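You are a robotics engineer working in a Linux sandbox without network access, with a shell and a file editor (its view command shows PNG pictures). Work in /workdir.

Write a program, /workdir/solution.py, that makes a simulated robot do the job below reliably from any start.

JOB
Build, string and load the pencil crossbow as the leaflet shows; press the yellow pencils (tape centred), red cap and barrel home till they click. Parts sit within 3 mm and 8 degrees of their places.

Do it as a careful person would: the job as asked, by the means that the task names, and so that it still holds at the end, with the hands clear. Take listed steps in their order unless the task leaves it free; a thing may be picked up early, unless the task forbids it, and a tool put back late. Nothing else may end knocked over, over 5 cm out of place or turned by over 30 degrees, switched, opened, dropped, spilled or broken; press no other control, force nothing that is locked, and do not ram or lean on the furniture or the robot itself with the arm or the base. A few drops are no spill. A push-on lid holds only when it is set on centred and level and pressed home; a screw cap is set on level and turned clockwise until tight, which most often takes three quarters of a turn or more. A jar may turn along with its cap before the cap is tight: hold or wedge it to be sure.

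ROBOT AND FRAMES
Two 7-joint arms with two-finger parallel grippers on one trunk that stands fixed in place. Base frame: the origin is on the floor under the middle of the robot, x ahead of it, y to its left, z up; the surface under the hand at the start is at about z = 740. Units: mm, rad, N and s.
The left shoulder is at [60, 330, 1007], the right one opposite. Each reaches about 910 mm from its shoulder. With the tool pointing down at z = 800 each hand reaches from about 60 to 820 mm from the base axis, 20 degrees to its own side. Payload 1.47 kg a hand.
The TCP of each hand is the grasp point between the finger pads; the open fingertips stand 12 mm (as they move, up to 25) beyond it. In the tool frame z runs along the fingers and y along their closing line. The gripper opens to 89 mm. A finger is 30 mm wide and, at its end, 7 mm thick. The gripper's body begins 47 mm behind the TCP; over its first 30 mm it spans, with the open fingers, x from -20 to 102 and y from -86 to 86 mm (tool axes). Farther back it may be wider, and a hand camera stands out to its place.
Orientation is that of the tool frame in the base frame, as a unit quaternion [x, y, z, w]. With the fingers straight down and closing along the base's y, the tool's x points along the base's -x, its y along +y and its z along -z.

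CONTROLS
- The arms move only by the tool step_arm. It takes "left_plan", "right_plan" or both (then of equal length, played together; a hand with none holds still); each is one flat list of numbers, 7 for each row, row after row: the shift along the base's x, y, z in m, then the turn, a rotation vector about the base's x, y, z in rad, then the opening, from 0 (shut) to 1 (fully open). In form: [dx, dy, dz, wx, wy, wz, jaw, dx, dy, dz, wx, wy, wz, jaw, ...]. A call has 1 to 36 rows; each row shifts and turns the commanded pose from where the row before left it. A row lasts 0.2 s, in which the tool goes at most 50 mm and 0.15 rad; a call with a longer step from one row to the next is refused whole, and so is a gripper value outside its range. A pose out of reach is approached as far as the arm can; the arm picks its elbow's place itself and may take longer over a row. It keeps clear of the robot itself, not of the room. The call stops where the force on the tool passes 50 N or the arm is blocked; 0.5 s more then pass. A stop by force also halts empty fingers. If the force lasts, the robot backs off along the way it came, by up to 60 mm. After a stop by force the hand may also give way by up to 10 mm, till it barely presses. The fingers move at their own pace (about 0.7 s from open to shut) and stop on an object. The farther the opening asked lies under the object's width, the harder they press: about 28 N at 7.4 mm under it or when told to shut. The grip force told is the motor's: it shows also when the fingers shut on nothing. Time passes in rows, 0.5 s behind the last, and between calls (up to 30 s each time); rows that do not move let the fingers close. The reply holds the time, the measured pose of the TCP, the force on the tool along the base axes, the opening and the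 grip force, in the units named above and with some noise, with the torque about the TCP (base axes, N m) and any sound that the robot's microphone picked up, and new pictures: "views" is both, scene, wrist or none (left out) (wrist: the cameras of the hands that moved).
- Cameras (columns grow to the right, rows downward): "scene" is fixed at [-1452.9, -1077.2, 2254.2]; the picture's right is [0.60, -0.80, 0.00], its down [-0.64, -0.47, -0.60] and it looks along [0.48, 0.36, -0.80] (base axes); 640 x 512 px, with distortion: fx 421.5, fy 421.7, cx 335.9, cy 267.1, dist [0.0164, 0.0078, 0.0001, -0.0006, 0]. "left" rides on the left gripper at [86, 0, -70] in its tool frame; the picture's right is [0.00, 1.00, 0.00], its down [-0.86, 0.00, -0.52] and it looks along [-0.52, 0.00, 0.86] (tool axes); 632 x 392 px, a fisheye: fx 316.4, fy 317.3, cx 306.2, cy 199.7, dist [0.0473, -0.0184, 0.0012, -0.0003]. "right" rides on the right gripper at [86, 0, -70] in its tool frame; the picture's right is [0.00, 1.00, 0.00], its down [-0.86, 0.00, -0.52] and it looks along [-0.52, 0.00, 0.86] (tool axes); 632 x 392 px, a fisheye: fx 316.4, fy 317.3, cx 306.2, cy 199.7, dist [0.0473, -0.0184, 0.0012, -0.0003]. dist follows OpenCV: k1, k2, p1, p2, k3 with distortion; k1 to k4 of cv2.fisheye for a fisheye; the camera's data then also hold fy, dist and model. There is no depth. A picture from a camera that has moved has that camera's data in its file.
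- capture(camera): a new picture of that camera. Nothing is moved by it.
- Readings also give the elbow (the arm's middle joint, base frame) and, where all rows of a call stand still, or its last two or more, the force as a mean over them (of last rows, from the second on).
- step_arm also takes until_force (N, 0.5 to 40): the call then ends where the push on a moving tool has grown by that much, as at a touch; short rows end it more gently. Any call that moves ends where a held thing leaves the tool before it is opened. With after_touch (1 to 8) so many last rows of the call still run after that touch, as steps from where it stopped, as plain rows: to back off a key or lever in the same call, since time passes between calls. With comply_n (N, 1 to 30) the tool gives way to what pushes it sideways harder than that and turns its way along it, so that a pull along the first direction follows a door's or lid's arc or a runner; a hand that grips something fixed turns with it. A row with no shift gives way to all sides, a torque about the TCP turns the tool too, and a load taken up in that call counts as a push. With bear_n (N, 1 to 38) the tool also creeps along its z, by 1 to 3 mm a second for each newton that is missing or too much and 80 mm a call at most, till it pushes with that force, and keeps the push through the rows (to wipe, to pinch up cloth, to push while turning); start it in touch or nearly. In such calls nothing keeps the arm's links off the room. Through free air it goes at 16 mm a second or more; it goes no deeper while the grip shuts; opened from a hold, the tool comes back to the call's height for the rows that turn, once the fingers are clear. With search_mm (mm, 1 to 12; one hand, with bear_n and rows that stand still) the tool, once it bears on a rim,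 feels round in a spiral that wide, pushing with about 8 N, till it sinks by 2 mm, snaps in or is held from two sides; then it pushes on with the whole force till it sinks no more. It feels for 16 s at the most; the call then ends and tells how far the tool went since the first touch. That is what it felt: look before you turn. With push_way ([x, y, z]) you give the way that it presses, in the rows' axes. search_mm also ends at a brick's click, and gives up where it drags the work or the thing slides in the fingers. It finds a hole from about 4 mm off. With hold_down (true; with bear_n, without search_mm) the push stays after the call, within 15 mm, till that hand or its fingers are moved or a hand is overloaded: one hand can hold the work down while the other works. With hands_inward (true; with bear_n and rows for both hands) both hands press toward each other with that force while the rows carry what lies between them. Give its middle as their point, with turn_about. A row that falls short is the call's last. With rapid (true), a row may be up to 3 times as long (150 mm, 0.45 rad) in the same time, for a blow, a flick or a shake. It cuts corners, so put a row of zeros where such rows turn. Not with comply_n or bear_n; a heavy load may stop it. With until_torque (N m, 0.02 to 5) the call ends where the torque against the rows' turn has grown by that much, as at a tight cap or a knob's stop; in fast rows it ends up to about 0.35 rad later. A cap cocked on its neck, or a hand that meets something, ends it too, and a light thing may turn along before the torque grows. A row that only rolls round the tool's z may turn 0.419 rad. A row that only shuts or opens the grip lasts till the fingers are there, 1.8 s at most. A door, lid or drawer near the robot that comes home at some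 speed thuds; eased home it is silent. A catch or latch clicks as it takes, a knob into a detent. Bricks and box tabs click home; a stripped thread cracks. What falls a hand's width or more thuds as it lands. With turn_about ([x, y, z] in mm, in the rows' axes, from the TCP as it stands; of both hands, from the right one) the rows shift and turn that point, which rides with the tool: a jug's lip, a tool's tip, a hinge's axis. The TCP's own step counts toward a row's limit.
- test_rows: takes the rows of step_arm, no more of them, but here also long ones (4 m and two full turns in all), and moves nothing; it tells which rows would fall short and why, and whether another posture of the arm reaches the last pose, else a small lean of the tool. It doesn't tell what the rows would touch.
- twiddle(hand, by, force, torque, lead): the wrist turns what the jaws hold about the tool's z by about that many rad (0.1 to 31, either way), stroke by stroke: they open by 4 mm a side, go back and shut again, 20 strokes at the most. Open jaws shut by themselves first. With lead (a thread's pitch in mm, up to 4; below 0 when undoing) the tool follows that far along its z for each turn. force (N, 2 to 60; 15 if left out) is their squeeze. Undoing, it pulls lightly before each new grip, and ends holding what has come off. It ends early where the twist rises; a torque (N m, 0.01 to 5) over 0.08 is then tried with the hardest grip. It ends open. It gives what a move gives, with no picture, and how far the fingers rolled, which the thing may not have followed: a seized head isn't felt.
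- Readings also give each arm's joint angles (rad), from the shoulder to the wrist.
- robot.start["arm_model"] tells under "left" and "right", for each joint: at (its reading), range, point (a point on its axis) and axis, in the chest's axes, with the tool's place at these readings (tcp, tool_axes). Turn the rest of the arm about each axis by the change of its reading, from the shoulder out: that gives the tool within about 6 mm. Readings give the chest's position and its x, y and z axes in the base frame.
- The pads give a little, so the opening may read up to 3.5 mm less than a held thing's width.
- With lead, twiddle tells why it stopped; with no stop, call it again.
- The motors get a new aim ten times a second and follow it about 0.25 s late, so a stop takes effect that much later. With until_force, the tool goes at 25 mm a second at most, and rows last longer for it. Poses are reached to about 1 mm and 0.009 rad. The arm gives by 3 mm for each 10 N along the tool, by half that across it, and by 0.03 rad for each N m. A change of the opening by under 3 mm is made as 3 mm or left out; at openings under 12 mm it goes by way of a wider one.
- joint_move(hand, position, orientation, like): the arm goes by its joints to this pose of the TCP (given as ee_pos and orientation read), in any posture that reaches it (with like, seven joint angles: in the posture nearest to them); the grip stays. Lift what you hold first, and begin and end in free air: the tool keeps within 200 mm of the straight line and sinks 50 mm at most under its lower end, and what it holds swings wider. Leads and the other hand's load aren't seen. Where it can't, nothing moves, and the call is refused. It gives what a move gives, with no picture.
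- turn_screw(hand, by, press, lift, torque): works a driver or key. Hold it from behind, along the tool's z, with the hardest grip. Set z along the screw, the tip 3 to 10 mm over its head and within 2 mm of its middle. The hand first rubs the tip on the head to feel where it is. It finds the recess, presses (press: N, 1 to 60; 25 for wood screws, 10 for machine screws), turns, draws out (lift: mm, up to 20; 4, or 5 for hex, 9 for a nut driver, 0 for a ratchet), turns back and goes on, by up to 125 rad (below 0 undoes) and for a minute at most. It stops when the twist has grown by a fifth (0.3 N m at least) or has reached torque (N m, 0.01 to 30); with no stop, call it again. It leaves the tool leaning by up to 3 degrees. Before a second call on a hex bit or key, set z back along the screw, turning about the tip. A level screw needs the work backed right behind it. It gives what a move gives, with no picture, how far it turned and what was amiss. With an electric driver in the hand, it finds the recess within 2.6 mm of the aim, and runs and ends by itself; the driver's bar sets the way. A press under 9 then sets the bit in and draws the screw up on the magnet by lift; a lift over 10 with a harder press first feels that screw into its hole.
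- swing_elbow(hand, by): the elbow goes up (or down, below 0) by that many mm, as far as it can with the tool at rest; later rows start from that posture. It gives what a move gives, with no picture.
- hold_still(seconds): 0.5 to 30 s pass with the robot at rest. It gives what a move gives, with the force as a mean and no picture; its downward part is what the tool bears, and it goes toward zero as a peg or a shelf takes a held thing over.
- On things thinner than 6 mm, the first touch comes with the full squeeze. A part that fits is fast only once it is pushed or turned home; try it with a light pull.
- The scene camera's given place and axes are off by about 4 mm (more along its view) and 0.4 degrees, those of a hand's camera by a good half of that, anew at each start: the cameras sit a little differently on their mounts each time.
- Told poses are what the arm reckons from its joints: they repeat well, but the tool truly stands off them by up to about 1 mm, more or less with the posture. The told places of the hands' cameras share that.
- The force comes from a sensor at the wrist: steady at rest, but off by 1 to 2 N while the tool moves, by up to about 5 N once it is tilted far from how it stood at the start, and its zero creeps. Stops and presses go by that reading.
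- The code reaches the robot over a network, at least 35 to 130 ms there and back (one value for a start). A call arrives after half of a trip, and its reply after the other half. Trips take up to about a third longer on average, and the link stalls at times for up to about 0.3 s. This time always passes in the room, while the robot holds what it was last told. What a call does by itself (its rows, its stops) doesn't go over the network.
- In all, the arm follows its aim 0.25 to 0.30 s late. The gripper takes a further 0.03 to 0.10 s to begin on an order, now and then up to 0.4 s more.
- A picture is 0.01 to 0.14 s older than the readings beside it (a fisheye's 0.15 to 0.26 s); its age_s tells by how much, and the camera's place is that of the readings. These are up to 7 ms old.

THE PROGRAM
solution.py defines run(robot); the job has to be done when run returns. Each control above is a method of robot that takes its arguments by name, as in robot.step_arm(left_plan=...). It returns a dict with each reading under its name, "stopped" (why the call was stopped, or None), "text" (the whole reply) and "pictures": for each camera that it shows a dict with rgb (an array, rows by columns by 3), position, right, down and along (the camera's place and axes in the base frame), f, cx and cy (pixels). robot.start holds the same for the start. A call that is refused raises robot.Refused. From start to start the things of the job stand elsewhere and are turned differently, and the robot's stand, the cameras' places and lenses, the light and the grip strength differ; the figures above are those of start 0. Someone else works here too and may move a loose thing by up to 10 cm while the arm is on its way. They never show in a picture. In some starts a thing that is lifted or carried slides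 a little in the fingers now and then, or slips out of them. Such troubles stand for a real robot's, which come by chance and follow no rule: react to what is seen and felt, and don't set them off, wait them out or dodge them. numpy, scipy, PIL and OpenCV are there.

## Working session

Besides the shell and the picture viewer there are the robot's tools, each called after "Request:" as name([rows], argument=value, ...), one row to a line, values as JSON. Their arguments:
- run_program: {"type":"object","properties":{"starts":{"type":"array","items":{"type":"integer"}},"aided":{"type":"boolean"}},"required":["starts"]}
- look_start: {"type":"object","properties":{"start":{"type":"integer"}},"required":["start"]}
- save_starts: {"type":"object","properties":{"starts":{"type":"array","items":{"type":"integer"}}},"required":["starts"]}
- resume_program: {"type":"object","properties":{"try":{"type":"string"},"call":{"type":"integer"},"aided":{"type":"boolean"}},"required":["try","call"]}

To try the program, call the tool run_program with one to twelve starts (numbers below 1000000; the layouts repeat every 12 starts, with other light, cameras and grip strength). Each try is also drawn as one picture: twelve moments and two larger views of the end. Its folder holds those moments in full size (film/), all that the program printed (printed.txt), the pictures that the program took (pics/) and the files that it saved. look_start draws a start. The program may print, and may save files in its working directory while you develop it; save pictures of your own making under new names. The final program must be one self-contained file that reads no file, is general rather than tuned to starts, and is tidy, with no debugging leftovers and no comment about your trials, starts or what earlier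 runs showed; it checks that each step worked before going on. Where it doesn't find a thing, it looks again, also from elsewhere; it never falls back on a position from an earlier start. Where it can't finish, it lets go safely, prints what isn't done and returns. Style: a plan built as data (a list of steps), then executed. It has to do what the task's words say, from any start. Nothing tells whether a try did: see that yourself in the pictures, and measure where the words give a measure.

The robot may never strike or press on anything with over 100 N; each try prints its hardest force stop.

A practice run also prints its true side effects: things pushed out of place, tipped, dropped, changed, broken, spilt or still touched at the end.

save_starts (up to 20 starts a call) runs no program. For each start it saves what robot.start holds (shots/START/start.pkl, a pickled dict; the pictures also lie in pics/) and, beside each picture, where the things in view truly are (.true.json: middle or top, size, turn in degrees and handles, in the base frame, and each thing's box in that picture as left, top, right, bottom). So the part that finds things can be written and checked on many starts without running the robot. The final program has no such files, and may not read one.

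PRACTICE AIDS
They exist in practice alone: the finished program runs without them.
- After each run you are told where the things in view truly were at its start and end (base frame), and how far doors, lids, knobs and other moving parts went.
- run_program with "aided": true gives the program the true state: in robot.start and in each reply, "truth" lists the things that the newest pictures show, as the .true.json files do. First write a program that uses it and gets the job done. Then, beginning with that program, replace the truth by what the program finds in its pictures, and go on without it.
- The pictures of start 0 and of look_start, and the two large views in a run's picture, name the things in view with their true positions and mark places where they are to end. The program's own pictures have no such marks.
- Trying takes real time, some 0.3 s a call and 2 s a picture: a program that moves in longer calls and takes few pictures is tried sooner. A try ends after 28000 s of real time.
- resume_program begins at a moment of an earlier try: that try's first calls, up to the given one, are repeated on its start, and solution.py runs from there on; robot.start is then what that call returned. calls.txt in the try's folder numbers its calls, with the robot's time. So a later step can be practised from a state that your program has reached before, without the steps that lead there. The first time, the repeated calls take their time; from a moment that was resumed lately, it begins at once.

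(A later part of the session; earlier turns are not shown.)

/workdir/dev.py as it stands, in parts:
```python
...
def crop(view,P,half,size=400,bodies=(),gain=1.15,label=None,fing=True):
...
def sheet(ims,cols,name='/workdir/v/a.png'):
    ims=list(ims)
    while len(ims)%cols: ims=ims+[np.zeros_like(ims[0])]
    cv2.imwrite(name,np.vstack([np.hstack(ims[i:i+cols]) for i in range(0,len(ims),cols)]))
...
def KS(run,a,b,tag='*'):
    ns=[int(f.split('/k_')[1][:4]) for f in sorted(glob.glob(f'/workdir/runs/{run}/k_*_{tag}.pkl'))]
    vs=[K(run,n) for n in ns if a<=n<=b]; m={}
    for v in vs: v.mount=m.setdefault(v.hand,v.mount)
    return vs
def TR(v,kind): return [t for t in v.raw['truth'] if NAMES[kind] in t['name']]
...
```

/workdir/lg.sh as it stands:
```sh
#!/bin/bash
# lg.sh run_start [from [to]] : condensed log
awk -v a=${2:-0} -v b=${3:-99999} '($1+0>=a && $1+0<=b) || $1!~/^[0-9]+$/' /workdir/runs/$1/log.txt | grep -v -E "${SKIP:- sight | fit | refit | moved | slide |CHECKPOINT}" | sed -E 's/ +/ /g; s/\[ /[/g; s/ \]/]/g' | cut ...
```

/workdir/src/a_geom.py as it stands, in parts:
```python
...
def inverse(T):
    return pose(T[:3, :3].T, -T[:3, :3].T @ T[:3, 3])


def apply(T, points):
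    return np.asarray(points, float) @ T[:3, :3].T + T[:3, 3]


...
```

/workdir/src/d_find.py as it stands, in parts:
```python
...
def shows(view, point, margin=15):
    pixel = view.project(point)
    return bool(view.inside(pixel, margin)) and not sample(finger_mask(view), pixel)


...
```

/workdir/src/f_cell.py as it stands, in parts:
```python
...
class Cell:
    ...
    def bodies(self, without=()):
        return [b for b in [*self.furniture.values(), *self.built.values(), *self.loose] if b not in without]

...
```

```bash
cd /workdir && echo 113; ./lg.sh 024_start113 940 1310 | grep -v "^ *[0-9]* fit" | cut -c1-170 | head -100
```

```text
113
 950 studied tip [554.5 98.19 780.21] tilt 0.4 yaw -140.1 0.8 ERR [-0.5 1.19 0.21] true yaw 130.0 tilt 0
 950 choose tip 168 312 1 1 left cost 0.29 w 6.2 open 17.2 drop 0.0 tip [-5.45 0. 13.99] lean 0>0 yaw -103>-66 seatcost 0.0
 956 last look [0.25 0.68 -0. 0.02 -0.03 -0.] 0.83 0.8
 963 picked [-0.12 0.59 -0.64 0.12 -0.13 0.05] opening 5.6 width 6.2 force [0.5 0.5 0.5]
 972 lowered [-0.63 0.55 -0.04 -0.14 0.29 0.32] touch
 984 studied tip [563.13 124.68 780.29] tilt 0.3 yaw -103.7 0.87 ERR [0.13 -0.32 0.29] true yaw 166.0 tilt 0
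 984 choose tip 4188 581 24 4 right cost 2.74 w 23 open 34 drop 0.0 tip [-0.33 0. -2.48] lean 8>8 yaw -104>-179 seatcost 0.0
 993 last look [-0.61 -0.31 -0. 0.04 -0.02 -0.04] 0.73 0.87
1000 picked [0.02 0.21 -0.7 0.29 0.22 0.14] opening 22.9 width 23 force [0.3 -0.2 0.3]
1004 hold 3.1 [-150. -50. 29.65] [566.12 173.34 793.39 -0.2 -0.17 0. -45.]
1011 held [-0.21 -0.2 -0.08 -0.26 -0.14 -0.12] [-8. 3. 20.5]
1012 in hand [-0.03 -0.12 -0.07 0. -0.09 0.01] 0.68 slid [0.77 -0.12 -1.12 -0. -1.38 0.02] 0.74 ERR [-0.11 0.64 0.03] true yaw 92.0 tilt 0
1012 guides -0.24 [0.04 0.02] [0.48, 0.51]
1017 touch [0.7 0.1 0.23 -0.13 -0.04 0.18] True
1058 verify left tip [0.16 -0.35 0.1 -0.14 2.09 0.17] [0.74, 0.74] ERR [-0.38 1.04 -0.07] true yaw 91.0 tilt 3
1058 STEP check_string left tip 0 1369.4
1064 string [1. 1. 1. 1. 1. 1. 0.9 0.5 0.1 0. 0. 0. 0.3 0.8 0.9 1. 1. 1. 1. 1. 1.]
1064 string [0.9 0.9 0.9 0.9 0.9 1. 1. 0.7 0.2 0. 0. 0. 0. 0.1 0.6 0.9 0.9 0.9 0.9 0.9 0.8]
1064 STEP load dart 0 1373.4
1075 studied dart [582.49 270.44 766.61] tilt 0.5 yaw -169.0 0.85 ERR [-0.51 0.44 0.61] true yaw -169.0 tilt 8
1075 choose dart 384 100 1 1 left cost 0.85 w 3 open 14 drop 0.0 tip [-18.35 0. -4.96] lean 7>7 yaw -169>-89 seatcost 0.0
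1079 last look [-0.12 -0.12 -0. -0. 0.03 0.07] 0.77 0.85
1086 picked [-0.09 0.15 -0. -0.22 -0.02 0.23] opening 3.1 width 3 force [0.5 0.6 0.4]
1091 in hand [0.03 -0.07 -0.01 0. 0.01 0.03] 0.53 slid [-0.89 -0.08 -4.84 0. 5.27 0.05] 0.64 ERR [0.13 1.12 -0.24] true yaw -89.0 tilt 10
1091 guides -0.73 [-0.13] [0.88]
1096 touch [0.06 -0.16 -1.32 -0.08 0.21 0.08] True
1140 shoved [-0.12 -0.36 0.11 -0.02 0.01 -0.01] None [0.6 0.3 0.]
1149 verify dart [1.06 0.62 -1.39 0. 0.1 0.25] [0.53, 0.79] ERR [0.01 1.19 0.24] true yaw -89.0 tilt 11
1149 STEP confirm right band 0 1480.4
1156 verify right band [0.42 -0.57 -0.26 -0.55 0.07 0.1] [0.65, 0.66] ERR [-0.15 0.86 0.31] true yaw -89.0 tilt 0
1156 STEP confirm left band 0 1486.9
1162 verify left band [8.48 -0.21 -0.35 0.2 -0.3 -2.55] [0.24, 0.68] ERR [-1.09 0.15 0.24] true yaw 89.0 tilt 0
1162 FAILURE the left band is not in its place confirm>verify
1162 STEP confirm left band 1 1491.4
1186 studied band [497.38 -84.16 821.91] tilt 95.7 yaw 111.3 0.22 ERR [-72.62 -102.16 25.91] true yaw -89.0 tilt 0
1186 choose band 3956 0 0 0 None
1186 choose band 3956 1190 132 14 right cost 2.16 w 21.8 open 32.8 drop 0.0 tip [-0.33 0. -2.48] lean 8>8 yaw 90>-179 seatcost 0.0
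1186 choose band 3956 1190 111 14 right cost 2.01 w 21.8 open 32.8 drop 0.0 tip [-0.33 0. -2.48] lean 8>8 yaw 150>-179 seatcost 0.0
1186 choose band 3956 1190 111 14 right cost 2.01 w 21.8 open 32.8 drop 0.0 tip [-0.33 0. -2.48] lean 8>8 yaw 150>-179 seatcost 0.0
1186 choose band 8100 342954 444 2501 left cost 8.45 w 14.2 open 25.2 drop 0.0 tip [0. 3.9 -0.16] lean 47>24 yaw 22>60 seatcost 2.0
1195 last look [4.17 0.12 1.64 0. -0. -0.01] 0.49 0.22
1202 picked [-0.04 0.36 0.16 -0.06 -0.02 -0.04] opening 0.0 width 14.2 force [0.5 0. 1.2]
1204 FAILURE the fingers did not get hold of the band confirm>thread_on>mount>fetch>restage>pick
1204 STEP confirm left band 2 1550.8
1280 # 1654.6 {'stopped': 'stopped in row 6 (left hand): the force on the tool passed its limit at 65 N (the readings are from after the stop); the commanded pose is now 
1282 # 1656.4 {'stopped': 'stopped in row 6 (left hand): the force on the tool passed its limit at 50 N (the readings are from after the stop); the commanded pose is now 
1284 # 1658.2 {'stopped': 'stopped in row 6 (left hand): the force on the tool passed its limit at 50 N (the readings are from after the stop); the commanded pose is now 
1286 # 1660.1 {'stopped': 'stopped in row 7 (left hand): the force on the tool passed its limit at 62 N (the readings are from after the stop); the commanded pose is now 
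1287 # 1661.0 {'stopped': 'stopped (left hand): the force on the tool passed its limit at 50 N (the readings are from after the stop); the commanded pose is now the measu
1290 no direct way [303.21 617.57 1021.93 -0. 0.02 0. -19.23] [301.36 626.72 881.38 -0. -0. 0. -17.62]
1295 # 1672.8 {'stopped': 'stopped in row 20 (left hand): the force on the tool passed its limit at 50 N (the readings are from after the stop); the commanded pose is now
1297 # 1680.5 {'stopped': 'stopped in row 36 (left hand): the force on the tool passed its limit at 54 N (the readings are from after the stop); the commanded pose is now
1299 # 1687.9 {'stopped': 'stopped in row 35 (left hand): the force on the tool passed its limit at 51 N (the readings are from after the stop); the commanded pose is now
1301 # 1695.3 {'stopped': 'stopped in row 35 (left hand): the force on the tool passed its limit at 50 N (the readings are from after the stop); the commanded pose is now
1303 # 1702.8 {'stopped': 'stopped in row 35 (left hand): the force on the tool passed its limit at 50 N (the readings are from after the stop); the commanded pose is now
1304 # 1703.8 {'stopped': 'stopped (left hand): the force on the tool passed its limit at 50 N (the readings are from after the stop); the commanded pose is now the measu
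1305 # 1704.8 {'stopped': 'stopped (left hand): the force on the tool passed its limit at 50 N (the readings are from after the stop); the commanded pose is now the measu
1306 # 1705.7 {'stopped': 'stopped (left hand): the force on the tool passed its limit at 50 N (the readings are from after the stop); the commanded pose is now the measu
1306 FAILURE the left hand found no way to its aim confirm>thread_on>locate>study>inspect>travel
1309 END 1710.0 cpu 248
```

```bash
cd /workdir && echo 116; ./lg.sh 024_start116 920 1310 | cut -c1-170 | head -80
```

```text
116
 921 verify right tip [0.14 0.51 0.06 -0.18 0.09 0.13] [0.79, 0.79] ERR [-0.34 0.12 -0.13] true yaw -97.0 tilt 0
 921 STEP second_tip left tip 0 1258.4
 936 studied tip [331.3 77.71 780.71] tilt 0.0 yaw -159.1 0.77 ERR [0.3 -0.29 0.71] true yaw 111.0 tilt 0
 936 choose tip 168 336 1 1 left cost 0.36 w 6.2 open 17.2 drop 0.0 tip [-5.45 -0. 13.99] lean 0>0 yaw 67>114 seatcost 0.0
 942 last look [0.31 -0.06 -0. -0.01 0.02 0.02] 0.71 0.77
 949 picked [-0.18 0.02 0.36 0.41 -0. -0.17] opening 5.3 width 6.2 force [0.3 -1. 0.8]
 958 lowered [0.33 0.34 0.82 -0.18 -0.32 -0.11] touch
 970 studied tip [342.74 100.96 780.35] tilt 0.0 yaw -114.5 0.71 ERR [-0.26 -0.04 0.35] true yaw 156.0 tilt 0
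 970 choose tip 4188 1128 12 1 right cost 1.31 w 23 open 34 drop 0.0 tip [0. 0. -5.5] lean 0>0 yaw -114>172 seatcost 0.0
 979 last look [-0.19 0.06 0. 0. -0.08 0.03] 0.79 0.71
 986 picked [0.82 0.06 0.92 0.06 -0.1 -0.1] opening 22.9 width 23 force [0.8 -0.2 0.4]
 990 hold 3.4 [-120. -68. 26.] [335.23 117.68 790.6 0. -0. 0. 0.]
 997 held [-0.11 -0.4 0.04 -0. 0. -0.11] [-5.8 3.9 18.8]
 998 in hand [0.13 -0.16 -0.02 0.01 0. 0.02] 0.75 slid [0.56 -0.15 -0.46 0.01 -0.02 0.03] 0.76 ERR [-0.5 0.29 0.03] true yaw 83.0 tilt 0
 998 guides -0.02 [-0.02 -0.01] [0.6, 0.63]
1003 touch [0.99 0.03 0.64 0.15 -0.22 0.1] True
1043 verify left tip [-0.01 0.09 0.22 0.08 1.39 -0.03] [0.82, 0.82] ERR [0.03 -0.07 0.06] true yaw 82.0 tilt 2
1043 STEP check_string left tip 0 1427.9
1049 string [1. 1. 1. 1. 1. 1. 0.9 0.5 0. 0. 0. 0. 0.5 0.9 1. 1. 1. 1. 1. 1. 1.]
1049 string [0.9 0.9 0.9 0.9 0.9 0.9 1. 0.9 0.4 0. 0. 0. 0. 0.2 0.7 0.9 0.8 0.8 0.9 0.9 0.9]
1049 STEP load dart 0 1432.1
1060 studied dart [334.99 241.88 767.02] tilt 0.3 yaw -174.7 0.83 ERR [0.99 -0.12 1.02] true yaw -175.0 tilt 8
1060 choose dart 384 208 1 1 right cost 0.27 w 3 open 14 drop 0.0 tip [-19. 0. -5.] lean 0>0 yaw -175>-98 seatcost 0.0
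1069 last look [-0.15 -0.69 -0. 0. 0.04 0.07] 0.82 0.83
1074 picked [-0.19 -0.24 0.21 -0.02 0.03 0.03] opening 3.3 width 3 force [0.5 -0.3 0.1]
1079 in hand [-0.45 -0.04 -0.06 -0. 0.01 0.04] 0.6 slid [-2.3 -0.08 1.3 -0. 0.53 0.06] 0.59 ERR [0.14 0.89 1.51] true yaw -97.0 tilt 5
1079 guides -0.69 [-0.08] [0.78]
1084 touch [0.2 0.04 0.47 -0.09 0.08 -0.17] True
1122 shoved [-35.95 0.27 0.39 0.11 0.4 0.14] touch [0.3 -0.2 0.2]
1131 verify dart [-1.94 1.75 -1.34 0. -0.01 0.1] [0.22, 0.33] ERR [7.2 36.88 1.26] true yaw -98.0 tilt 17
1131 FAILURE the dart is not in its place load>verify
1131 STEP load dart 1 1531.4
1143 studied dart [373.87 -102.11 814.25] tilt 4.3 yaw -97.7 0.84 ERR [-0.13 -0.11 1.25] true yaw -98.0 tilt 17
1152 shoved [-28.43 -0.83 0.29 -0.32 0.02 0.33] touch [0.5 -0.1 0.2]
1161 verify dart [-1.16 0.56 0.29 -0. -0.81 0.48] [0.22, 0.18] ERR [4.92 28.04 1.44] true yaw -97.0 tilt 17
1161 FAILURE the dart is not in its place load>verify
1161 STEP load dart 2 1561.9
1167 studied dart [374.54 -94.27 814.71] tilt 2.5 yaw -96.1 0.79 ERR [-0.46 -0.27 0.71] true yaw -97.0 tilt 17
1177 shoved [-0.04 0.12 0.39 0.17 -0.01 -0.23] None [0.2 0. -0.1]
1186 verify dart [1.22 -0.74 -1.32 0. 0.06 -0.8] [0.83, 0.83] ERR [-0.12 -0.12 0.31] true yaw -98.0 tilt 16
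1186 STEP confirm right band 0 1591.2
1192 verify right band [-0.02 -0.03 0.18 -0.55 0.18 -0.76] [0.74, 0.74] ERR [-0.34 0.23 0.77] true yaw -99.0 tilt 1
1192 STEP confirm left band 0 1595.2
1198 verify left band [8.18 0.15 -0.11 1.16 0.26 -0.1] [0.53, 0.76] ERR [-0.42 -0.93 0.49] true yaw -98.0 tilt 1
1198 FAILURE the left band is not in its place confirm>verify
1198 STEP confirm left band 1 1600.2
1207 studied band [431.34 -15.68 795.77] tilt 86.3 yaw -174.9 0.56 ERR [-0.66 -0.68 -0.23] true yaw -98.0 tilt 1
1207 choose band 3956 1306 1306 36 None
1207 choose band 3956 2220 156 24 right cost 1.29 w 21.8 open 32.8 drop 0.0 tip [0. 0. -4.] lean 0>0 yaw 150>172 seatcost 0.0
1207 choose band 8100 309420 3404 2501 right cost 12.05 w 21.8 open 32.8 drop 0.0 tip [-7.42 0. -6.72] lean 49>18 yaw 166>150 seatcost 4.7
1214 last look [-0.12 0.31 1.79 -0. 0.03 0.03] 0.59 0.56
1221 picked [-0.06 -0.15 -0.12 -0.01 0.08 -0.03] opening 21.6 width 21.8 force [1.4 1.6 -0.3]
1225 # 1658.5 {'stopped': 'stopped in row 13 (right hand): the force on the tool passed its limit at 50 N (the readings are from after the stop); the commanded pose is no
1225 FAILURE the band slipped out of the fingers confirm>thread_on>mount>fetch>restage>set_down>travel><genexpr>>glide><genexpr>>follow>check_load
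1225 STEP confirm left band 2 1658.5
1269 FAILURE the jig was not found confirm>thread_on>locate>survey>find_furniture
1272 END 1719.9 cpu 301
```

```bash
cd /workdir && export OMP_NUM_THREADS=1 && python - <<'E'
from dev import *
ims=[]
for s in (113,116):
    print(s)
    last=None
    for v in KS(f'024_start{s}',500,1200):
        J=v.bodies[0].T
        for t in TR(v,'band'):
            p=apply(inverse(J),t['centre'])
            if abs(p[0])<10 and 30<p[1]<70 and (last is None or abs(p[1]-last)>0.0): print('  ',v.file[-24:],p) if last is None or abs(p[1]-last)>1.2 or 'slide' in v.file or 'sight' in v.file else 0; last=p[1]
E
SKIP="xx" ./lg.sh 024_start116 1003 1036 | cut -c1-150;  SKIP="xx" ./lg.sh 024_start116 1084 1155 | cut -c1-150 | grep -v " sight "; sed -n 1114,1123p runs/024_start116/calls.txt
```

```text
113
   3/k_0541_finishslide.pkl [ 0.38 54.68 56.  ]
   3/k_0657_finishslide.pkl [ 0.66 53.19 56.  ]
   t113/k_0801_lastlook.pkl [ 0.67 54.38 56.01]
   3/k_0921_finishslide.pkl [ 0.71 52.55 56.01]
   3/k_1044_finishslide.pkl [ 0.15 46.13 56.01]
116
   6/k_0533_finishslide.pkl [ 1.91 54.79 57.  ]
   art116/k_0549_verify.pkl [ 0.9 53.3 56. ]
   6/k_0619_finishslide.pkl [ 0.07 52.64 56.  ]
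   6/k_0907_finishslide.pkl [ 0.25 52.59 56.  ]
   6/k_1029_finishslide.pkl [-0.39 45.86 56.  ]
1003 touch [0.99 0.03 0.64 0.15 -0.22 0.1] True
1011 slide [-22.64 0.1 0.15 0.36 0.02 0.1] F [0. 0. 0.] M [0.02 -0.16 0.01]
1012 slide [-21.91 -0.04 0.55 0.25 0.01 0.1] F [0.27 0.24 -0.4] M [-0.02 -0.11 0.02]
1013 slide [-20.53 0.14 0.25 0.25 0.01 0.1] F [0.19 0.13 0.] M [-0.02 -0.1 0.02]
1014 slide [-19.83 0.23 0.55 0.25 0.01 0.1] F [0.07 0.21 -0.3] M [-0.02 -0.1 0.02]
1015 slide [-19.3 0. 0.65 0.25 0.01 0.1] F [-0.04 0.3 -0.2] M [-0.03 -0.13 0.02]
1016 slide [-17.57 -0.07 0.05 0.25 0.01 0.1] F [0.07 0.21 -0.1] M [-0.01 -0.09 0.02]
1017 slide [-17.19 0.08 0.15 0.25 0.01 0.1] F [-0.14 0.28 -0.5] M [0. -0.09 0.02]
1018 slide [-16.2 0.21 0.15 0.25 0.01 0.1] F [-0.51 0.03 -1.] M [0.03 -0.08 0.03]
1019 slide [-14.29 0.26 0.25 0.25 0.01 0.1] F [-0.42 0.15 -0.8] M [0.03 -0.12 0.02]
1020 slide [-12.86 0.15 -0.54 0.25 0.01 0.1] F [-0.72 0.11 -0.2] M [0.01 -0.14 0.03]
1021 slide [-10.58 0.45 -0.44 0.25 0.01 0.1] F [-0.19 -0.13 -0.2] M [0.02 -0.09 0.02]
1022 slide [-8.06 0.48 0.06 0.25 0.01 0.1] F [-0.34 -0.45 -0.4] M [0.03 -0.09 0.02]
1023 slide [-5.05 0.57 -0.44 0.25 0.01 0.1] F [-0.32 0.16 -0.3] M [0.01 -0.05 0.03]
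1024 slide [-2.21 0.44 -0.14 0.25 0.01 0.1] F [-0.39 -0.86 -0.4] M [0.04 -0.03 0.03]
1025 slide [-0.71 0.54 -0.14 0.25 0.01 0.1] F [-0.44 -0.46 -0.4] M [0.02 -0.03 0.02]
1026 slide [-0.27 0.3 -0.54 0.25 0.01 0.1] F [-0.91 -0.02 0.3] M [0.02 -0.09 0.03]
1027 slide [-0.16 0.41 -0.35 0.23 0.24 -0.02] F [-4.32 -0.87 -1.4] M [0.02 0. 0.01]
1028 slide [-0.16 0.41 -0.35 0.23 0.24 -0.02] F [-5.07 -0.57 -0.6] M [0.01 0. 0.01]
1029 refit jig 0.66 401
1029 moved jig [-0.1 0.33 0. -0. 0. -0.]
1084 touch [0.2 0.04 0.47 -0.09 0.08 -0.17] True
1092 slide [82.47 -0.16 0.27 -0.02 0.16 -0.17] F [0. 0. 0.] M [0.13 0.01 0.06]
1093 slide [82.47 -0.16 0.17 -0.02 0.16 -0.17] F [-0.01 -0.1 0.1] M [0.11 0.02 0.06]
1094 slide [81.48 -0.3 0.17 -0.02 0.16 -0.17] F [0.09 -0.11 0.] M [0.1 0.02 0.05]
1095 slide [80.71 -0.37 0.1 0.07 0.09 -0.17] F [0.18 -0.13 0.1] M [0.11 -0. 0.05]
1096 slide [79.62 -0.52 0.1 0.07 0.09 -0.17] F [0.14 -0.42 0.] M [0.07 0.01 0.05]
1097 slide [78.32 -0.59 0.2 0.07 0.09 -0.17] F [0.27 -0.24 0.1] M [0.09 -0. 0.04]
1098 slide [77.4 -0.52 0.2 0.07 0.09 -0.17] F [0.21 0.07 0.1] M [0.12 -0.01 0.05]
1099 slide [76.32 -0.76 -0. 0.07 0.09 -0.17] F [-0.03 -0.2 0.2] M [0.08 0.02 0.05]
1100 slide [75.52 -0.77 0.3 0.07 0.09 -0.17] F [0.17 -0.22 0.3] M [0.08 -0. 0.05]
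1101 slide [73.28 0.14 0.3 0.07 0.09 -0.17] F [0.24 -0.44 0.] M [0.05 -0.01 0.06]
1102 slide [71.11 -0.25 0.1 0.07 0.09 -0.17] F [0.09 -0.11 0.2] M [0.09 0.01 0.05]
1103 slide [69.03 -0.53 0.1 0.07 0.09 -0.17] F [0.14 -0.42 0.] M [0.05 0.01 0.05]
1104 slide [66.13 -0.72 -0. 0.07 0.09 -0.17] F [0.24 -0.44 0.] M [0.06 0. 0.05]
1105 slide [62.97 -1.24 0.2 0.07 0.09 -0.17] F [0.13 -0.52 0.1] M [0.04 -0.01 0.06]
1106 slide [59. -0.26 -0.2 0.07 0.09 -0.17] F [0.16 -0.32 0.2] M [0.06 0. 0.06]
1107 slide [54.53 -0.99 -0.13 -0.02 0.16 -0.17] F [-0.25 -0.37 0.2] M [0.05 0.06 0.06]
1108 slide [50.72 -0.39 -0.23 -0.02 0.16 -0.17] F [-0.07 -0.5 0.1] M [0.05 0.04 0.05]
1109 slide [46.33 -0.78 -0.03 -0.02 0.16 -0.17] F [-0.03 -0.2 0.2] M [0.09 0.03 0.06]
1110 slide [42.85 -1.15 -0.23 -0.02 0.16 -0.17] F [0.24 -0.44 0.] M [0.06 -0.01 0.06]
1111 slide [38.85 -0.68 -0.33 -0.02 0.16 -0.17] F [0.34 -0.45 0.1] M [0.06 -0.03 0.06]
1122 shoved [-35.95 0.27 0.39 0.11 0.4 0.14] touch [0.3 -0.2 0.2]
1131 refit jig 0.87 253
1131 moved jig [-0.03 -0.1 -0. 0. 0. 0.07]
1131 verify dart [-1.94 1.75 -1.34 0. -0.01 0.1] [0.22, 0.33] ERR [7.2 36.88 1.26] true yaw -98.0 tilt 17
1131 FAILURE the dart is not in its place load>verify
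1131 STEP load dart 1 1531.4
1137 refit jig 0.76 700
1137 moved jig [0.37 -0.07 -0. 0. 0. -0.03]
1137 fit dart [372.4 -102.26 812.67] tilt 2 [0.82 0.36 1.18]
1143 refit jig 0.8 540
1143 moved jig [-0.05 0.23 -0. 0. 0. -0.]
1143 fit dart [373.76 -102.21 814.3] tilt 4 [0.83 0.37 1.21]
1143 studied dart [373.87 -102.11 814.25] tilt 4.3 yaw -97.7 0.84 ERR [-0.13 -0.11 1.25] true yaw -98.0 tilt 17
1152 shoved [-28.43 -0.83 0.29 -0.32 0.02 0.33] touch [0.5 -0.1 0.2]
1114 1514.7 s step_arm
1115 1514.8 s test_rows
1116 1516.2 s step_arm
1117 1518.5 s step_arm
1118 1519.5 s step_arm
1119 1520.5 s step_arm
1120 1521.5 s step_arm
1121 1522.5 s step_arm
1122 1524.2 s step_arm
1123 1525.0 s step_arm
```

```bash
cd /workdir && export OMP_NUM_THREADS=1 && python - <<'E'
from dev import *
ims=[]
for s,a,b in ((116,900,1045),(113,915,1060)):
    for v in KS(f'024_start{s}',a,b):
        J=v.bodies[0].T; p=apply(J,[0,54,57])
        tr=[apply(inverse(J),t['centre']).round(1) for t in TR(v,'band')]
        print(v.file[-24:],tr)
        if shows(v,p) or 'sight' in v.file or 'slide' in v.file: ims.append(crop(v,p,50,300,[x for x in v.bodies if x.kind=='band'],label=v.file.split('k_')[1][:12]))
sheet(ims[:24],6)
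E
```

```text
6/k_0907_finishslide.pkl [array([  0.1, -53.3,  56. ]), array([ 0.3, 52.6, 56. ])]
art116/k_0918_verify.pkl [array([  0.5, -53.4,  56. ]), array([ 0.6, 52.5, 56. ])]
art116/k_0921_verify.pkl [array([  0.5, -53.4,  56. ]), array([ 0.6, 52.5, 56. ])]
tart116/k_0930_study.pkl [array([  0.2, -53.5,  56. ]), array([ 0.2, 52.4, 56. ])]
tart116/k_0933_study.pkl [array([  0.2, -53.5,  56. ]), array([ 0.2, 52.4, 56. ])]
tart116/k_0936_study.pkl [array([  0.2, -53.5,  56. ]), array([ 0.2, 52.4, 56. ])]
t116/k_0942_lastlook.pkl [array([ -0.1, -53.5,  56. ]), array([ 0.1, 52.4, 56. ])]
tart116/k_0964_study.pkl [array([ -0.1, -53.5,  56. ]), array([ 0.1, 52.4, 56. ])]
tart116/k_0967_study.pkl [array([ -0.1, -53.5,  56. ]), array([ 0.1, 52.4, 56. ])]
tart116/k_0970_study.pkl [array([ -0.1, -53.5,  56. ]), array([ 0.1, 52.4, 56. ])]
t116/k_0979_lastlook.pkl [array([ -0.2, -53.4,  56. ]), array([-0. , 52.5, 56. ])]
116/k_0998_sightload.pkl [array([ -0.2, -53.4,  56. ]), array([-0. , 52.5, 56. ])]
6/k_1029_finishslide.pkl [array([ -0.5, -53. ,  56. ]), array([-0.4, 45.9, 56. ])]
art116/k_1040_verify.pkl [array([  0.6, -53.2,  56. ]), array([-0.3, 45.5, 56. ])]
art116/k_1043_verify.pkl [array([  0.6, -53.2,  56. ]), array([-0.3, 45.5, 56. ])]
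3/k_0921_finishslide.pkl [array([ 0.7, 52.5, 56. ]), array([  1.7, -54.5,  56. ])]
art113/k_0932_verify.pkl [array([ 0.8, 52.2, 56. ]), array([  1.5, -54.8,  56. ])]
art113/k_0935_verify.pkl [array([ 0.8, 52.2, 56. ]), array([  1.5, -54.8,  56. ])]
tart113/k_0944_study.pkl [array([ 0.8, 52.8, 56. ]), array([  1.6, -54.2,  56. ])]
tart113/k_0947_study.pkl [array([ 0.8, 52.8, 56. ]), array([  1.6, -54.2,  56. ])]
tart113/k_0950_study.pkl [array([ 0.8, 52.8, 56. ]), array([  1.6, -54.2,  56. ])]
t113/k_0956_lastlook.pkl [array([ 0.7, 53.7, 56. ]), array([  1.4, -53.3,  56. ])]
tart113/k_0978_study.pkl [array([ 0.7, 53.7, 56. ]), array([  1.4, -53.3,  56. ])]
tart113/k_0981_study.pkl [array([ 0.7, 53.7, 56. ]), array([  1.4, -53.3,  56. ])]
tart113/k_0984_study.pkl [array([ 0.7, 53.7, 56. ]), array([  1.4, -53.3,  56. ])]
t113/k_0993_lastlook.pkl [array([-0.2, 53.4, 56. ]), array([  0.5, -53.6,  56. ])]
113/k_1012_sightload.pkl [array([-0.2, 53.4, 56. ]), array([  0.5, -53.6,  56. ])]
3/k_1044_finishslide.pkl [array([ 0.1, 46.1, 56. ]), array([  1.1, -52.9,  56. ])]
art113/k_1055_verify.pkl [array([ 0.2, 46.5, 56. ]), array([  1.3, -52.5,  56. ])]
art113/k_1058_verify.pkl [array([ 0.2, 46.5, 56. ]), array([  1.3, -52.5,  56. ])]
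```

View /workdir/v/a.png

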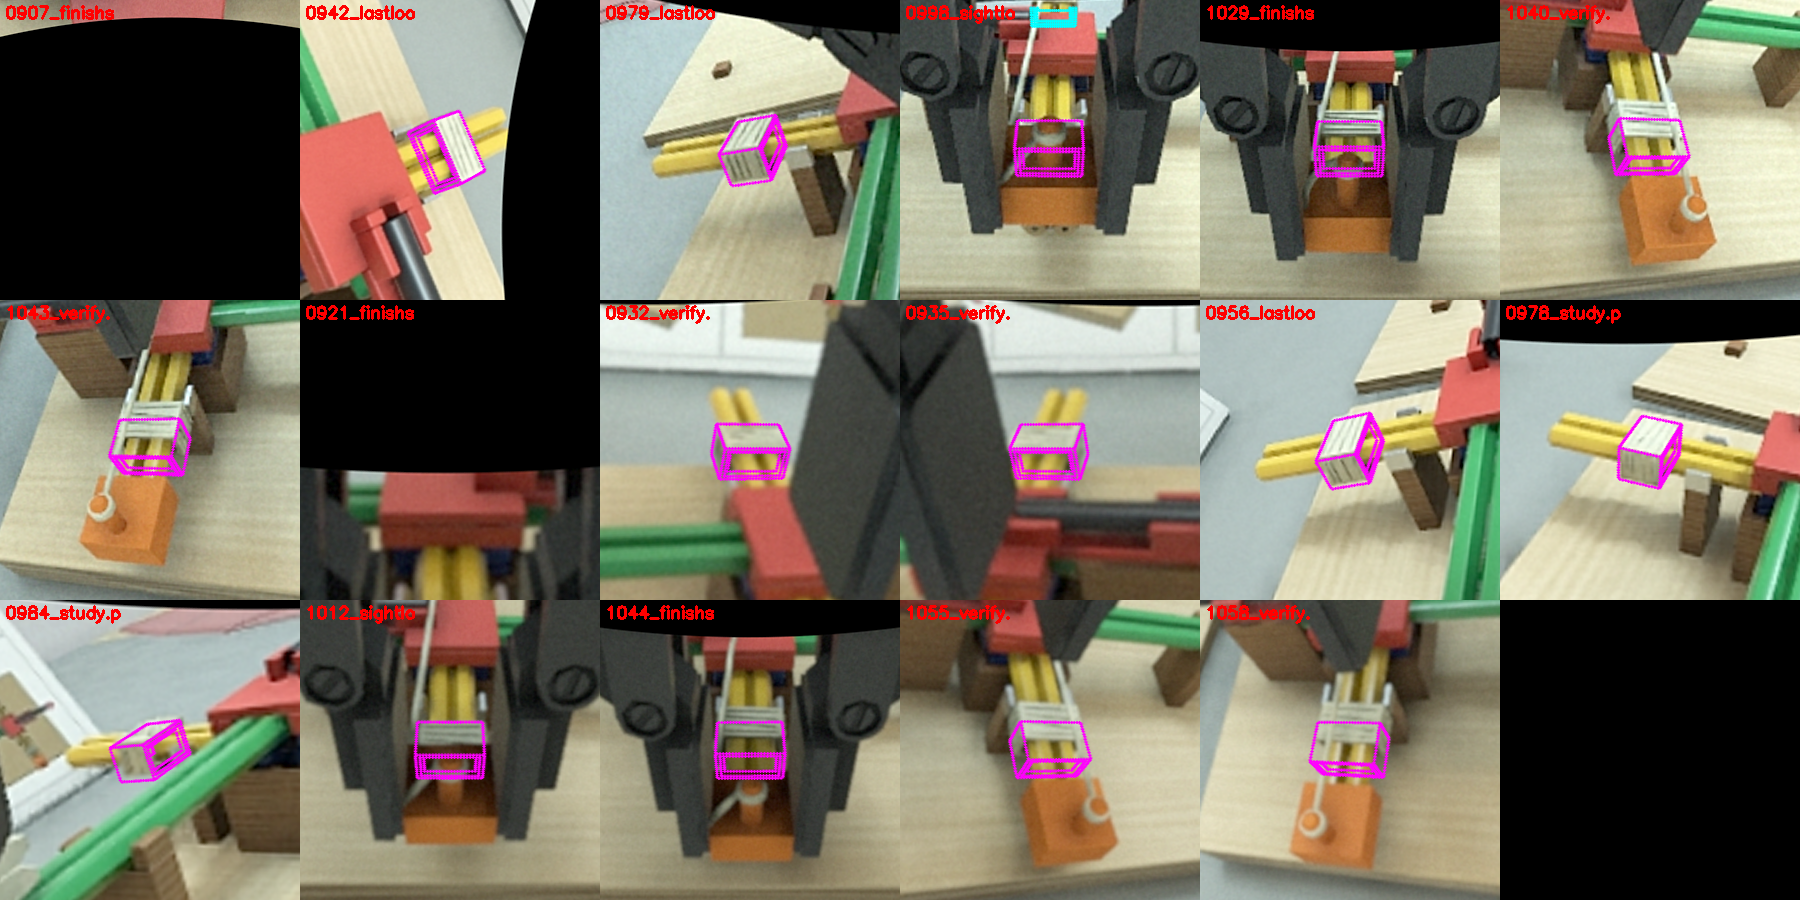

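```bash
cd /workdir && export OMP_NUM_THREADS=1 && python - <<'E'
from dev import *
ims=[]
for r,a,b in (('024_start116',925,1000),('024_start113',940,1015),('023_start18',950,1030)):
    vs=KS(r,a,b); print([v.file[-20:] for v in vs])
    J=vs[0].bodies[0].T
    for v in [vs[2],vs[3],vs[5],vs[6],vs[7]]: ims.append(crop(v,apply(J,[-85,-60,35]),60,360,[],label=v.file.split('k_')[1][:12]))
sheet(ims,5)
E
```

```text
['116/k_0930_study.pkl', '116/k_0933_study.pkl', '116/k_0936_study.pkl', '/k_0942_lastlook.pkl', '116/k_0964_study.pkl', '116/k_0967_study.pkl', '116/k_0970_study.pkl', '/k_0979_lastlook.pkl', 'k_0998_sightload.pkl']
['113/k_0944_study.pkl', '113/k_0947_study.pkl', '113/k_0950_study.pkl', '/k_0956_lastlook.pkl', '113/k_0978_study.pkl', '113/k_0981_study.pkl', '113/k_0984_study.pkl', '/k_0993_lastlook.pkl', 'k_1012_sightload.pkl']
['t18/k_0956_study.pkl', 't18/k_0959_study.pkl', 't18/k_0962_study.pkl', '/k_0968_lastlook.pkl', 't18/k_0990_study.pkl', 't18/k_0993_study.pkl', 't18/k_0996_study.pkl', '/k_1005_lastlook.pkl', 'k_1024_sightload.pkl']
```

View /workdir/v/a.png

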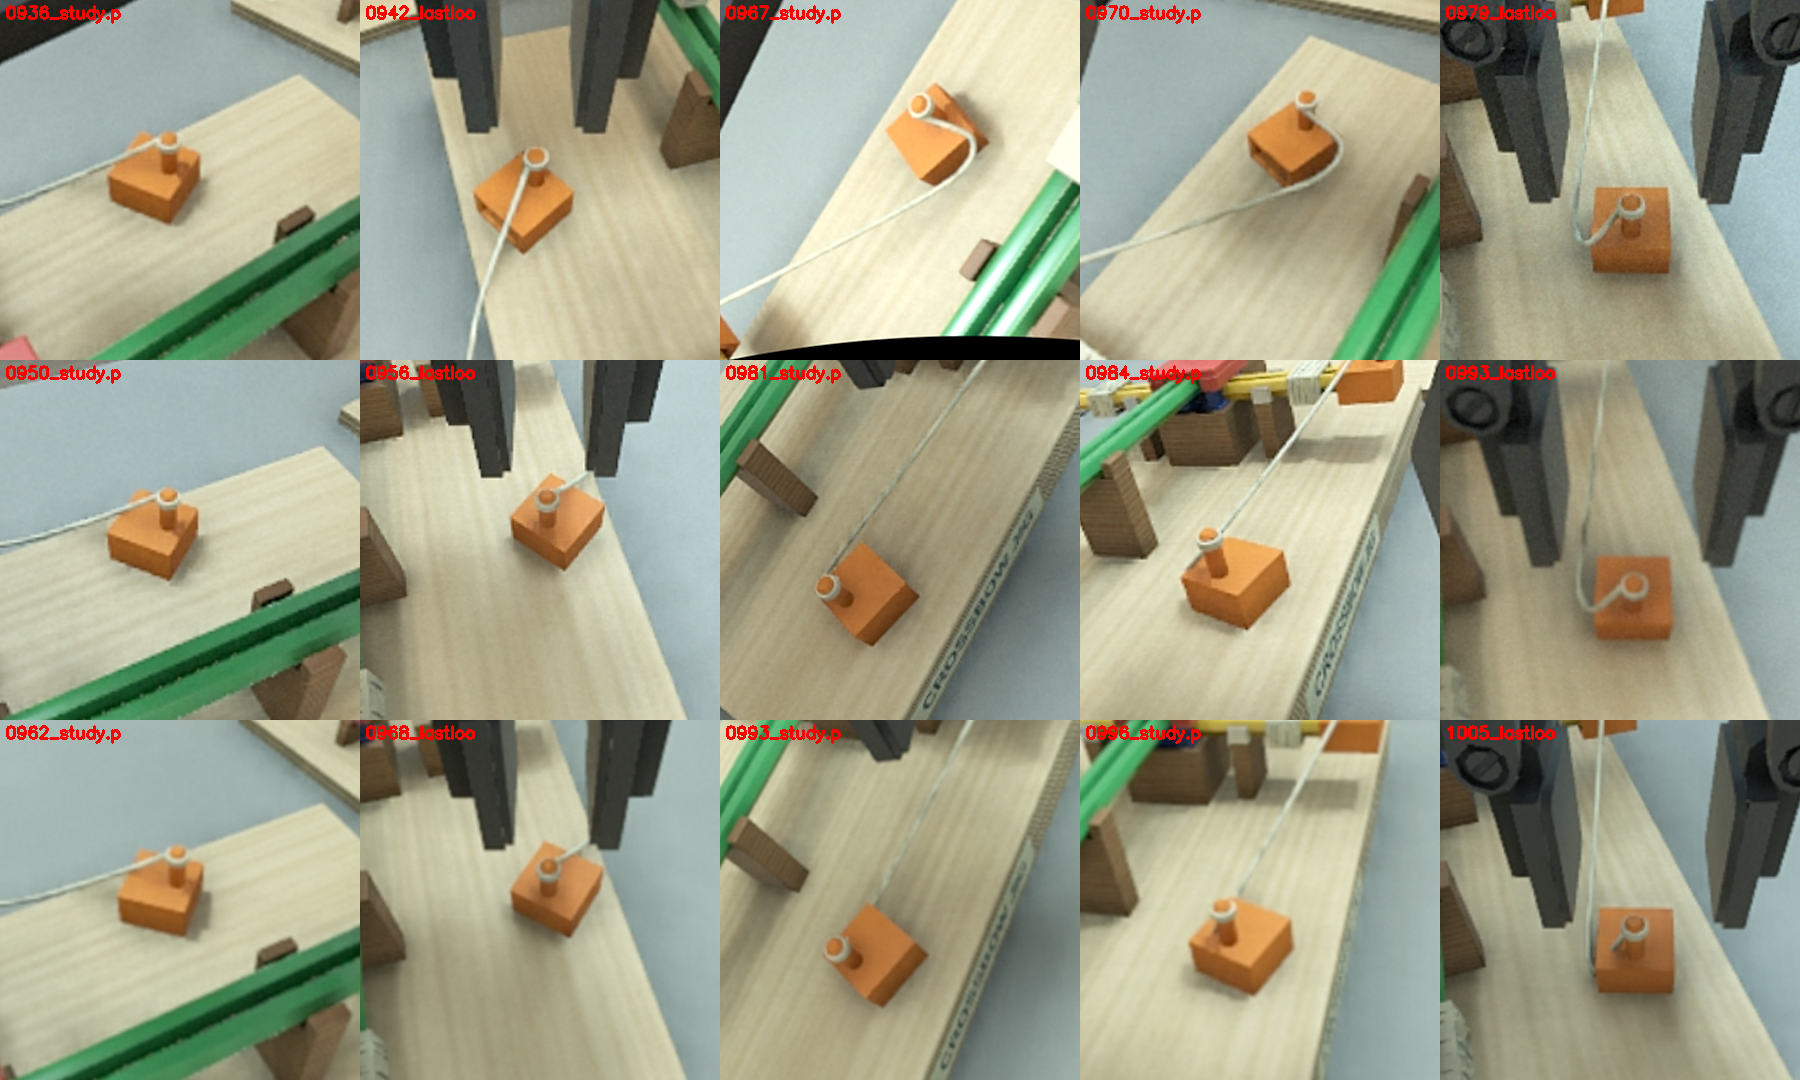

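```bash
cd /workdir && awk '/STEP straighten right tip 0/{p=1} /STEP straighten right tip 2/{p=0} p' runs/024_start115/log.txt | grep -v -E " sight | refit | moved | fit " | tr -s ' ' | cut -c1-210 | head -80
```

```text
 635 STEP straighten right tip 0 763.1
 646 studied tip [546.78 50.76 748.09] tilt 135.7 yaw -126.2 0.85 ERR [-0.22 -0.24 0.09] true yaw -37.0 tilt 135
 655 studied tip [563. 81.03 752.98] tilt 90.2 yaw -174.9 0.77 ERR [1. 0.03 0.98] true yaw 5.0 tilt 90
 655 choose tip 12520 3204 547 18 right cost 2.64 w 23 open 30.0 drop 0.0 tip [ 8.84 0. -5.3 ] lean 1>1 yaw -126>-126 seatcost 0.0
 655 choose tip 12520 4108 46 26 right cost 1.28 w 23 open 30.0 drop 0.0 tip [ 0. 7. -0.] lean 5>5 yaw 95>95 seatcost 0.0
 664 last look [ 0.23 0.02 0.44 0.07 -0.03 0.04] 0.68 0.77
 669 picked [ 0.09 0.16 0.43 0.02 0.03 -0.05] opening 19.9 width 23 force [-0.8 0.1 0.7]
 681 stood [ 5.45 0. 13.93] 0 0 0.85 ERR [ 73.41 -48.74 -5.07] true yaw 16.0 tilt 5
 684 # 872.5 {'stopped': 'stopped in row 3 (right hand): the force on the tool passed its limit at 51 N (the readings are from after the stop); the commanded pose is now the measured one'}
 686 # 874.7 {'stopped': 'stopped in row 2 (right hand): the force on the tool passed its limit at 50 N (the readings are from after the stop); the commanded pose is now the measured one'}
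 688 lowered [-0.39 -9.92 -0.05 -0.15 0.32 0.49] touch
 709 studied tip [374.25 -78.17 760.59] tilt 89.8 yaw -94.5 0.73 ERR [ 0.25 -0.17 0.59] true yaw -49.0 tilt 90
 727 studied tip [355.06 -51.55 763.58] tilt 0.0 yaw 122.4 0.72 ERR [ 0.06 -0.55 0.58] true yaw 32.0 tilt 0
 727 choose tip 12520 5141 1543 104 left cost 2.48 w 13.4 open 24.4 drop 0.0 tip [ 5.52 -3.97 0. ] lean 8>8 yaw -94>-94 seatcost 0.0
 727 choose tip 12520 4312 30 3 left cost 0.80 w 23 open 34.0 drop 0.0 tip [ 0. 0. -5.5] lean 0>0 yaw 122>122 seatcost 0.0
 736 last look [-0.35 -0.35 -0. 0.02 -0.02 -0.01] 0.75 0.72
 743 picked [ 0.05 0.22 -0.02 -0.3 0.17 0.08] opening 23.2 width 23 force [-0.6 -0.2 1.3]
 755 stood [ 5.45 0. 13.93] 0 0 0.77 ERR [ 36.71 -6.84 -89.07] true yaw 43.0 tilt 48
 760 # 1026.6 {'stopped': 'stopped in row 2 (left hand): the force on the tool passed its limit at 58 N (the readings are from after the stop); the commanded pose is now the measured one'}
 762 lowered [-1.26 0.7 4.88 -0.12 0.46 -0.26] touch
 787 studied tip [364.47 -64.92 763.45] tilt 0.0 yaw 131.1 0.78 ERR [0.47 0.08 0.45] true yaw 41.0 tilt 0
 796 studied tip [329.6 -76.74 764.71] tilt 8.4 yaw 114.7 0.73 ERR [-0.4 0.26 -0.29] true yaw 24.0 tilt 9
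 796 choose tip 12520 4304 77 3 left cost 1.00 w 23 open 34.0 drop 0.0 tip [ 0. 0. -5.5] lean 0>0 yaw 41>41 seatcost 0.0
 796 choose tip 12520 4308 235 20 left cost 1.55 w 23 open 34.0 drop 0.0 tip [ 0. 0. -2.5] lean 8>8 yaw -155>-155 seatcost 0.0
 805 last look [-0.49 -0.49 -0. -0.07 -0.02 0. ] 0.8 0.75
 812 picked [-0.71 -0.28 -1.25 -0.04 0.11 -0.02] opening 22.7 width 23 force [-1.4 0.5 3.6]
 824 stood [ 5.45 0. 13.93] 0 0 0.73 ERR [ 30.45 -60.2 -28.07] true yaw 96.0 tilt 109
 830 # 1148.2 {'stopped': 'stopped in row 2 (left hand): the force on the tool passed its limit at 52 N (the readings are from after the stop); the commanded pose is now the measured one'}
 831 lowered [-2.84 0.72 18.25 0. -0. -0.15] touch
 856 studied tip [341.19 -84.17 762.5 ] tilt 84.0 yaw 104.3 0.86 ERR [-2.81 13.83 2.5 ] true yaw 14.0 tilt 96
 865 studied tip [333.55 -57.63 760.71] tilt 90.2 yaw 175.8 0.81 ERR [ 0.55 -0.63 0.71] true yaw -54.0 tilt 90
 865 choose tip 12520 5131 1 1 right cost 0.84 w 23 open 34.0 drop 0.0 tip [0. 6.94 0.91] lean 2>2 yaw -76>-76 seatcost 0.0
 865 choose tip 12520 5115 62 10 left cost 1.19 w 23 open 34.0 drop 0.0 tip [ 0. -7. 3.] lean 0>0 yaw 86>86 seatcost 0.0
 871 last look [ 0.22 0.04 -0.37 -0.04 0.03 0.06] 0.71 0.74
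 878 picked [ 0.46 0.42 -1.02 -0.15 0.07 0.02] opening 18.5 width 23 force [0.8 1.1 3.4]
 890 stood [ 5.45 0. 13.93] 0 0 0.81 ERR [-28.2 -7.71 -52.07] true yaw -139.0 tilt 4
 897 lowered [ -1.09 -10.4 -1.38 0.43 0.07 0.2 ] touch
 899 FAILURE the tips did not come to stand with their string straight straighten
 899 STEP straighten right tip 1 1281.6
 918 studied tip [310.69 -54.52 762.77] tilt 89.8 yaw -84.9 0.79 ERR [ 0.69 -0.52 -0.23] true yaw -85.0 tilt 90
 927 studied tip [338.09 -80.74 760.74] tilt 90.0 yaw -172.2 0.73 ERR [0.09 0.26 0.74] true yaw -2.0 tilt 90
 927 choose tip 12520 5062 1470 8 left cost 2.82 w 13.4 open 24.4 drop 0.0 tip [-4.14 4.52 0. ] lean 4>4 yaw 95>95 seatcost 0.0
 927 choose tip 12520 4803 546 17 left cost 1.70 w 13.4 open 24.4 drop 0.0 tip [ 1. -6. 0.] lean 0>0 yaw 178>178 seatcost 0.0
 936 last look [-0. -0.24 0.76 0. -0. -0.02] 0.58 0.73
 943 picked [-0.08 -0.27 -0.21 -0.02 0.16 -0.5 ] opening 14.0 width 13.4 force [-0.3 -0.3 1. ]
 955 stood [ 5.45 0. 13.93] 0 0 0.78 ERR [ 52.28 25.16 -39.07] true yaw -149.0 tilt 7
 960 # 1394.7 {'stopped': 'stopped in row 2 (left hand): the force on the tool passed its limit at 52 N (the readings are from after the stop); the commanded pose is now the measured one'}
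 962 lowered [16.16 -0.85 0.72 0. 0.12 -0.11] touch
1018 studied tip [445.03 143.67 768.94] tilt 125.7 yaw 92.3 0.65 ERR [300.03 -60.33 17.94] true yaw -123.0 tilt 90
1196 FAILURE no tip was found straighten>locate
```

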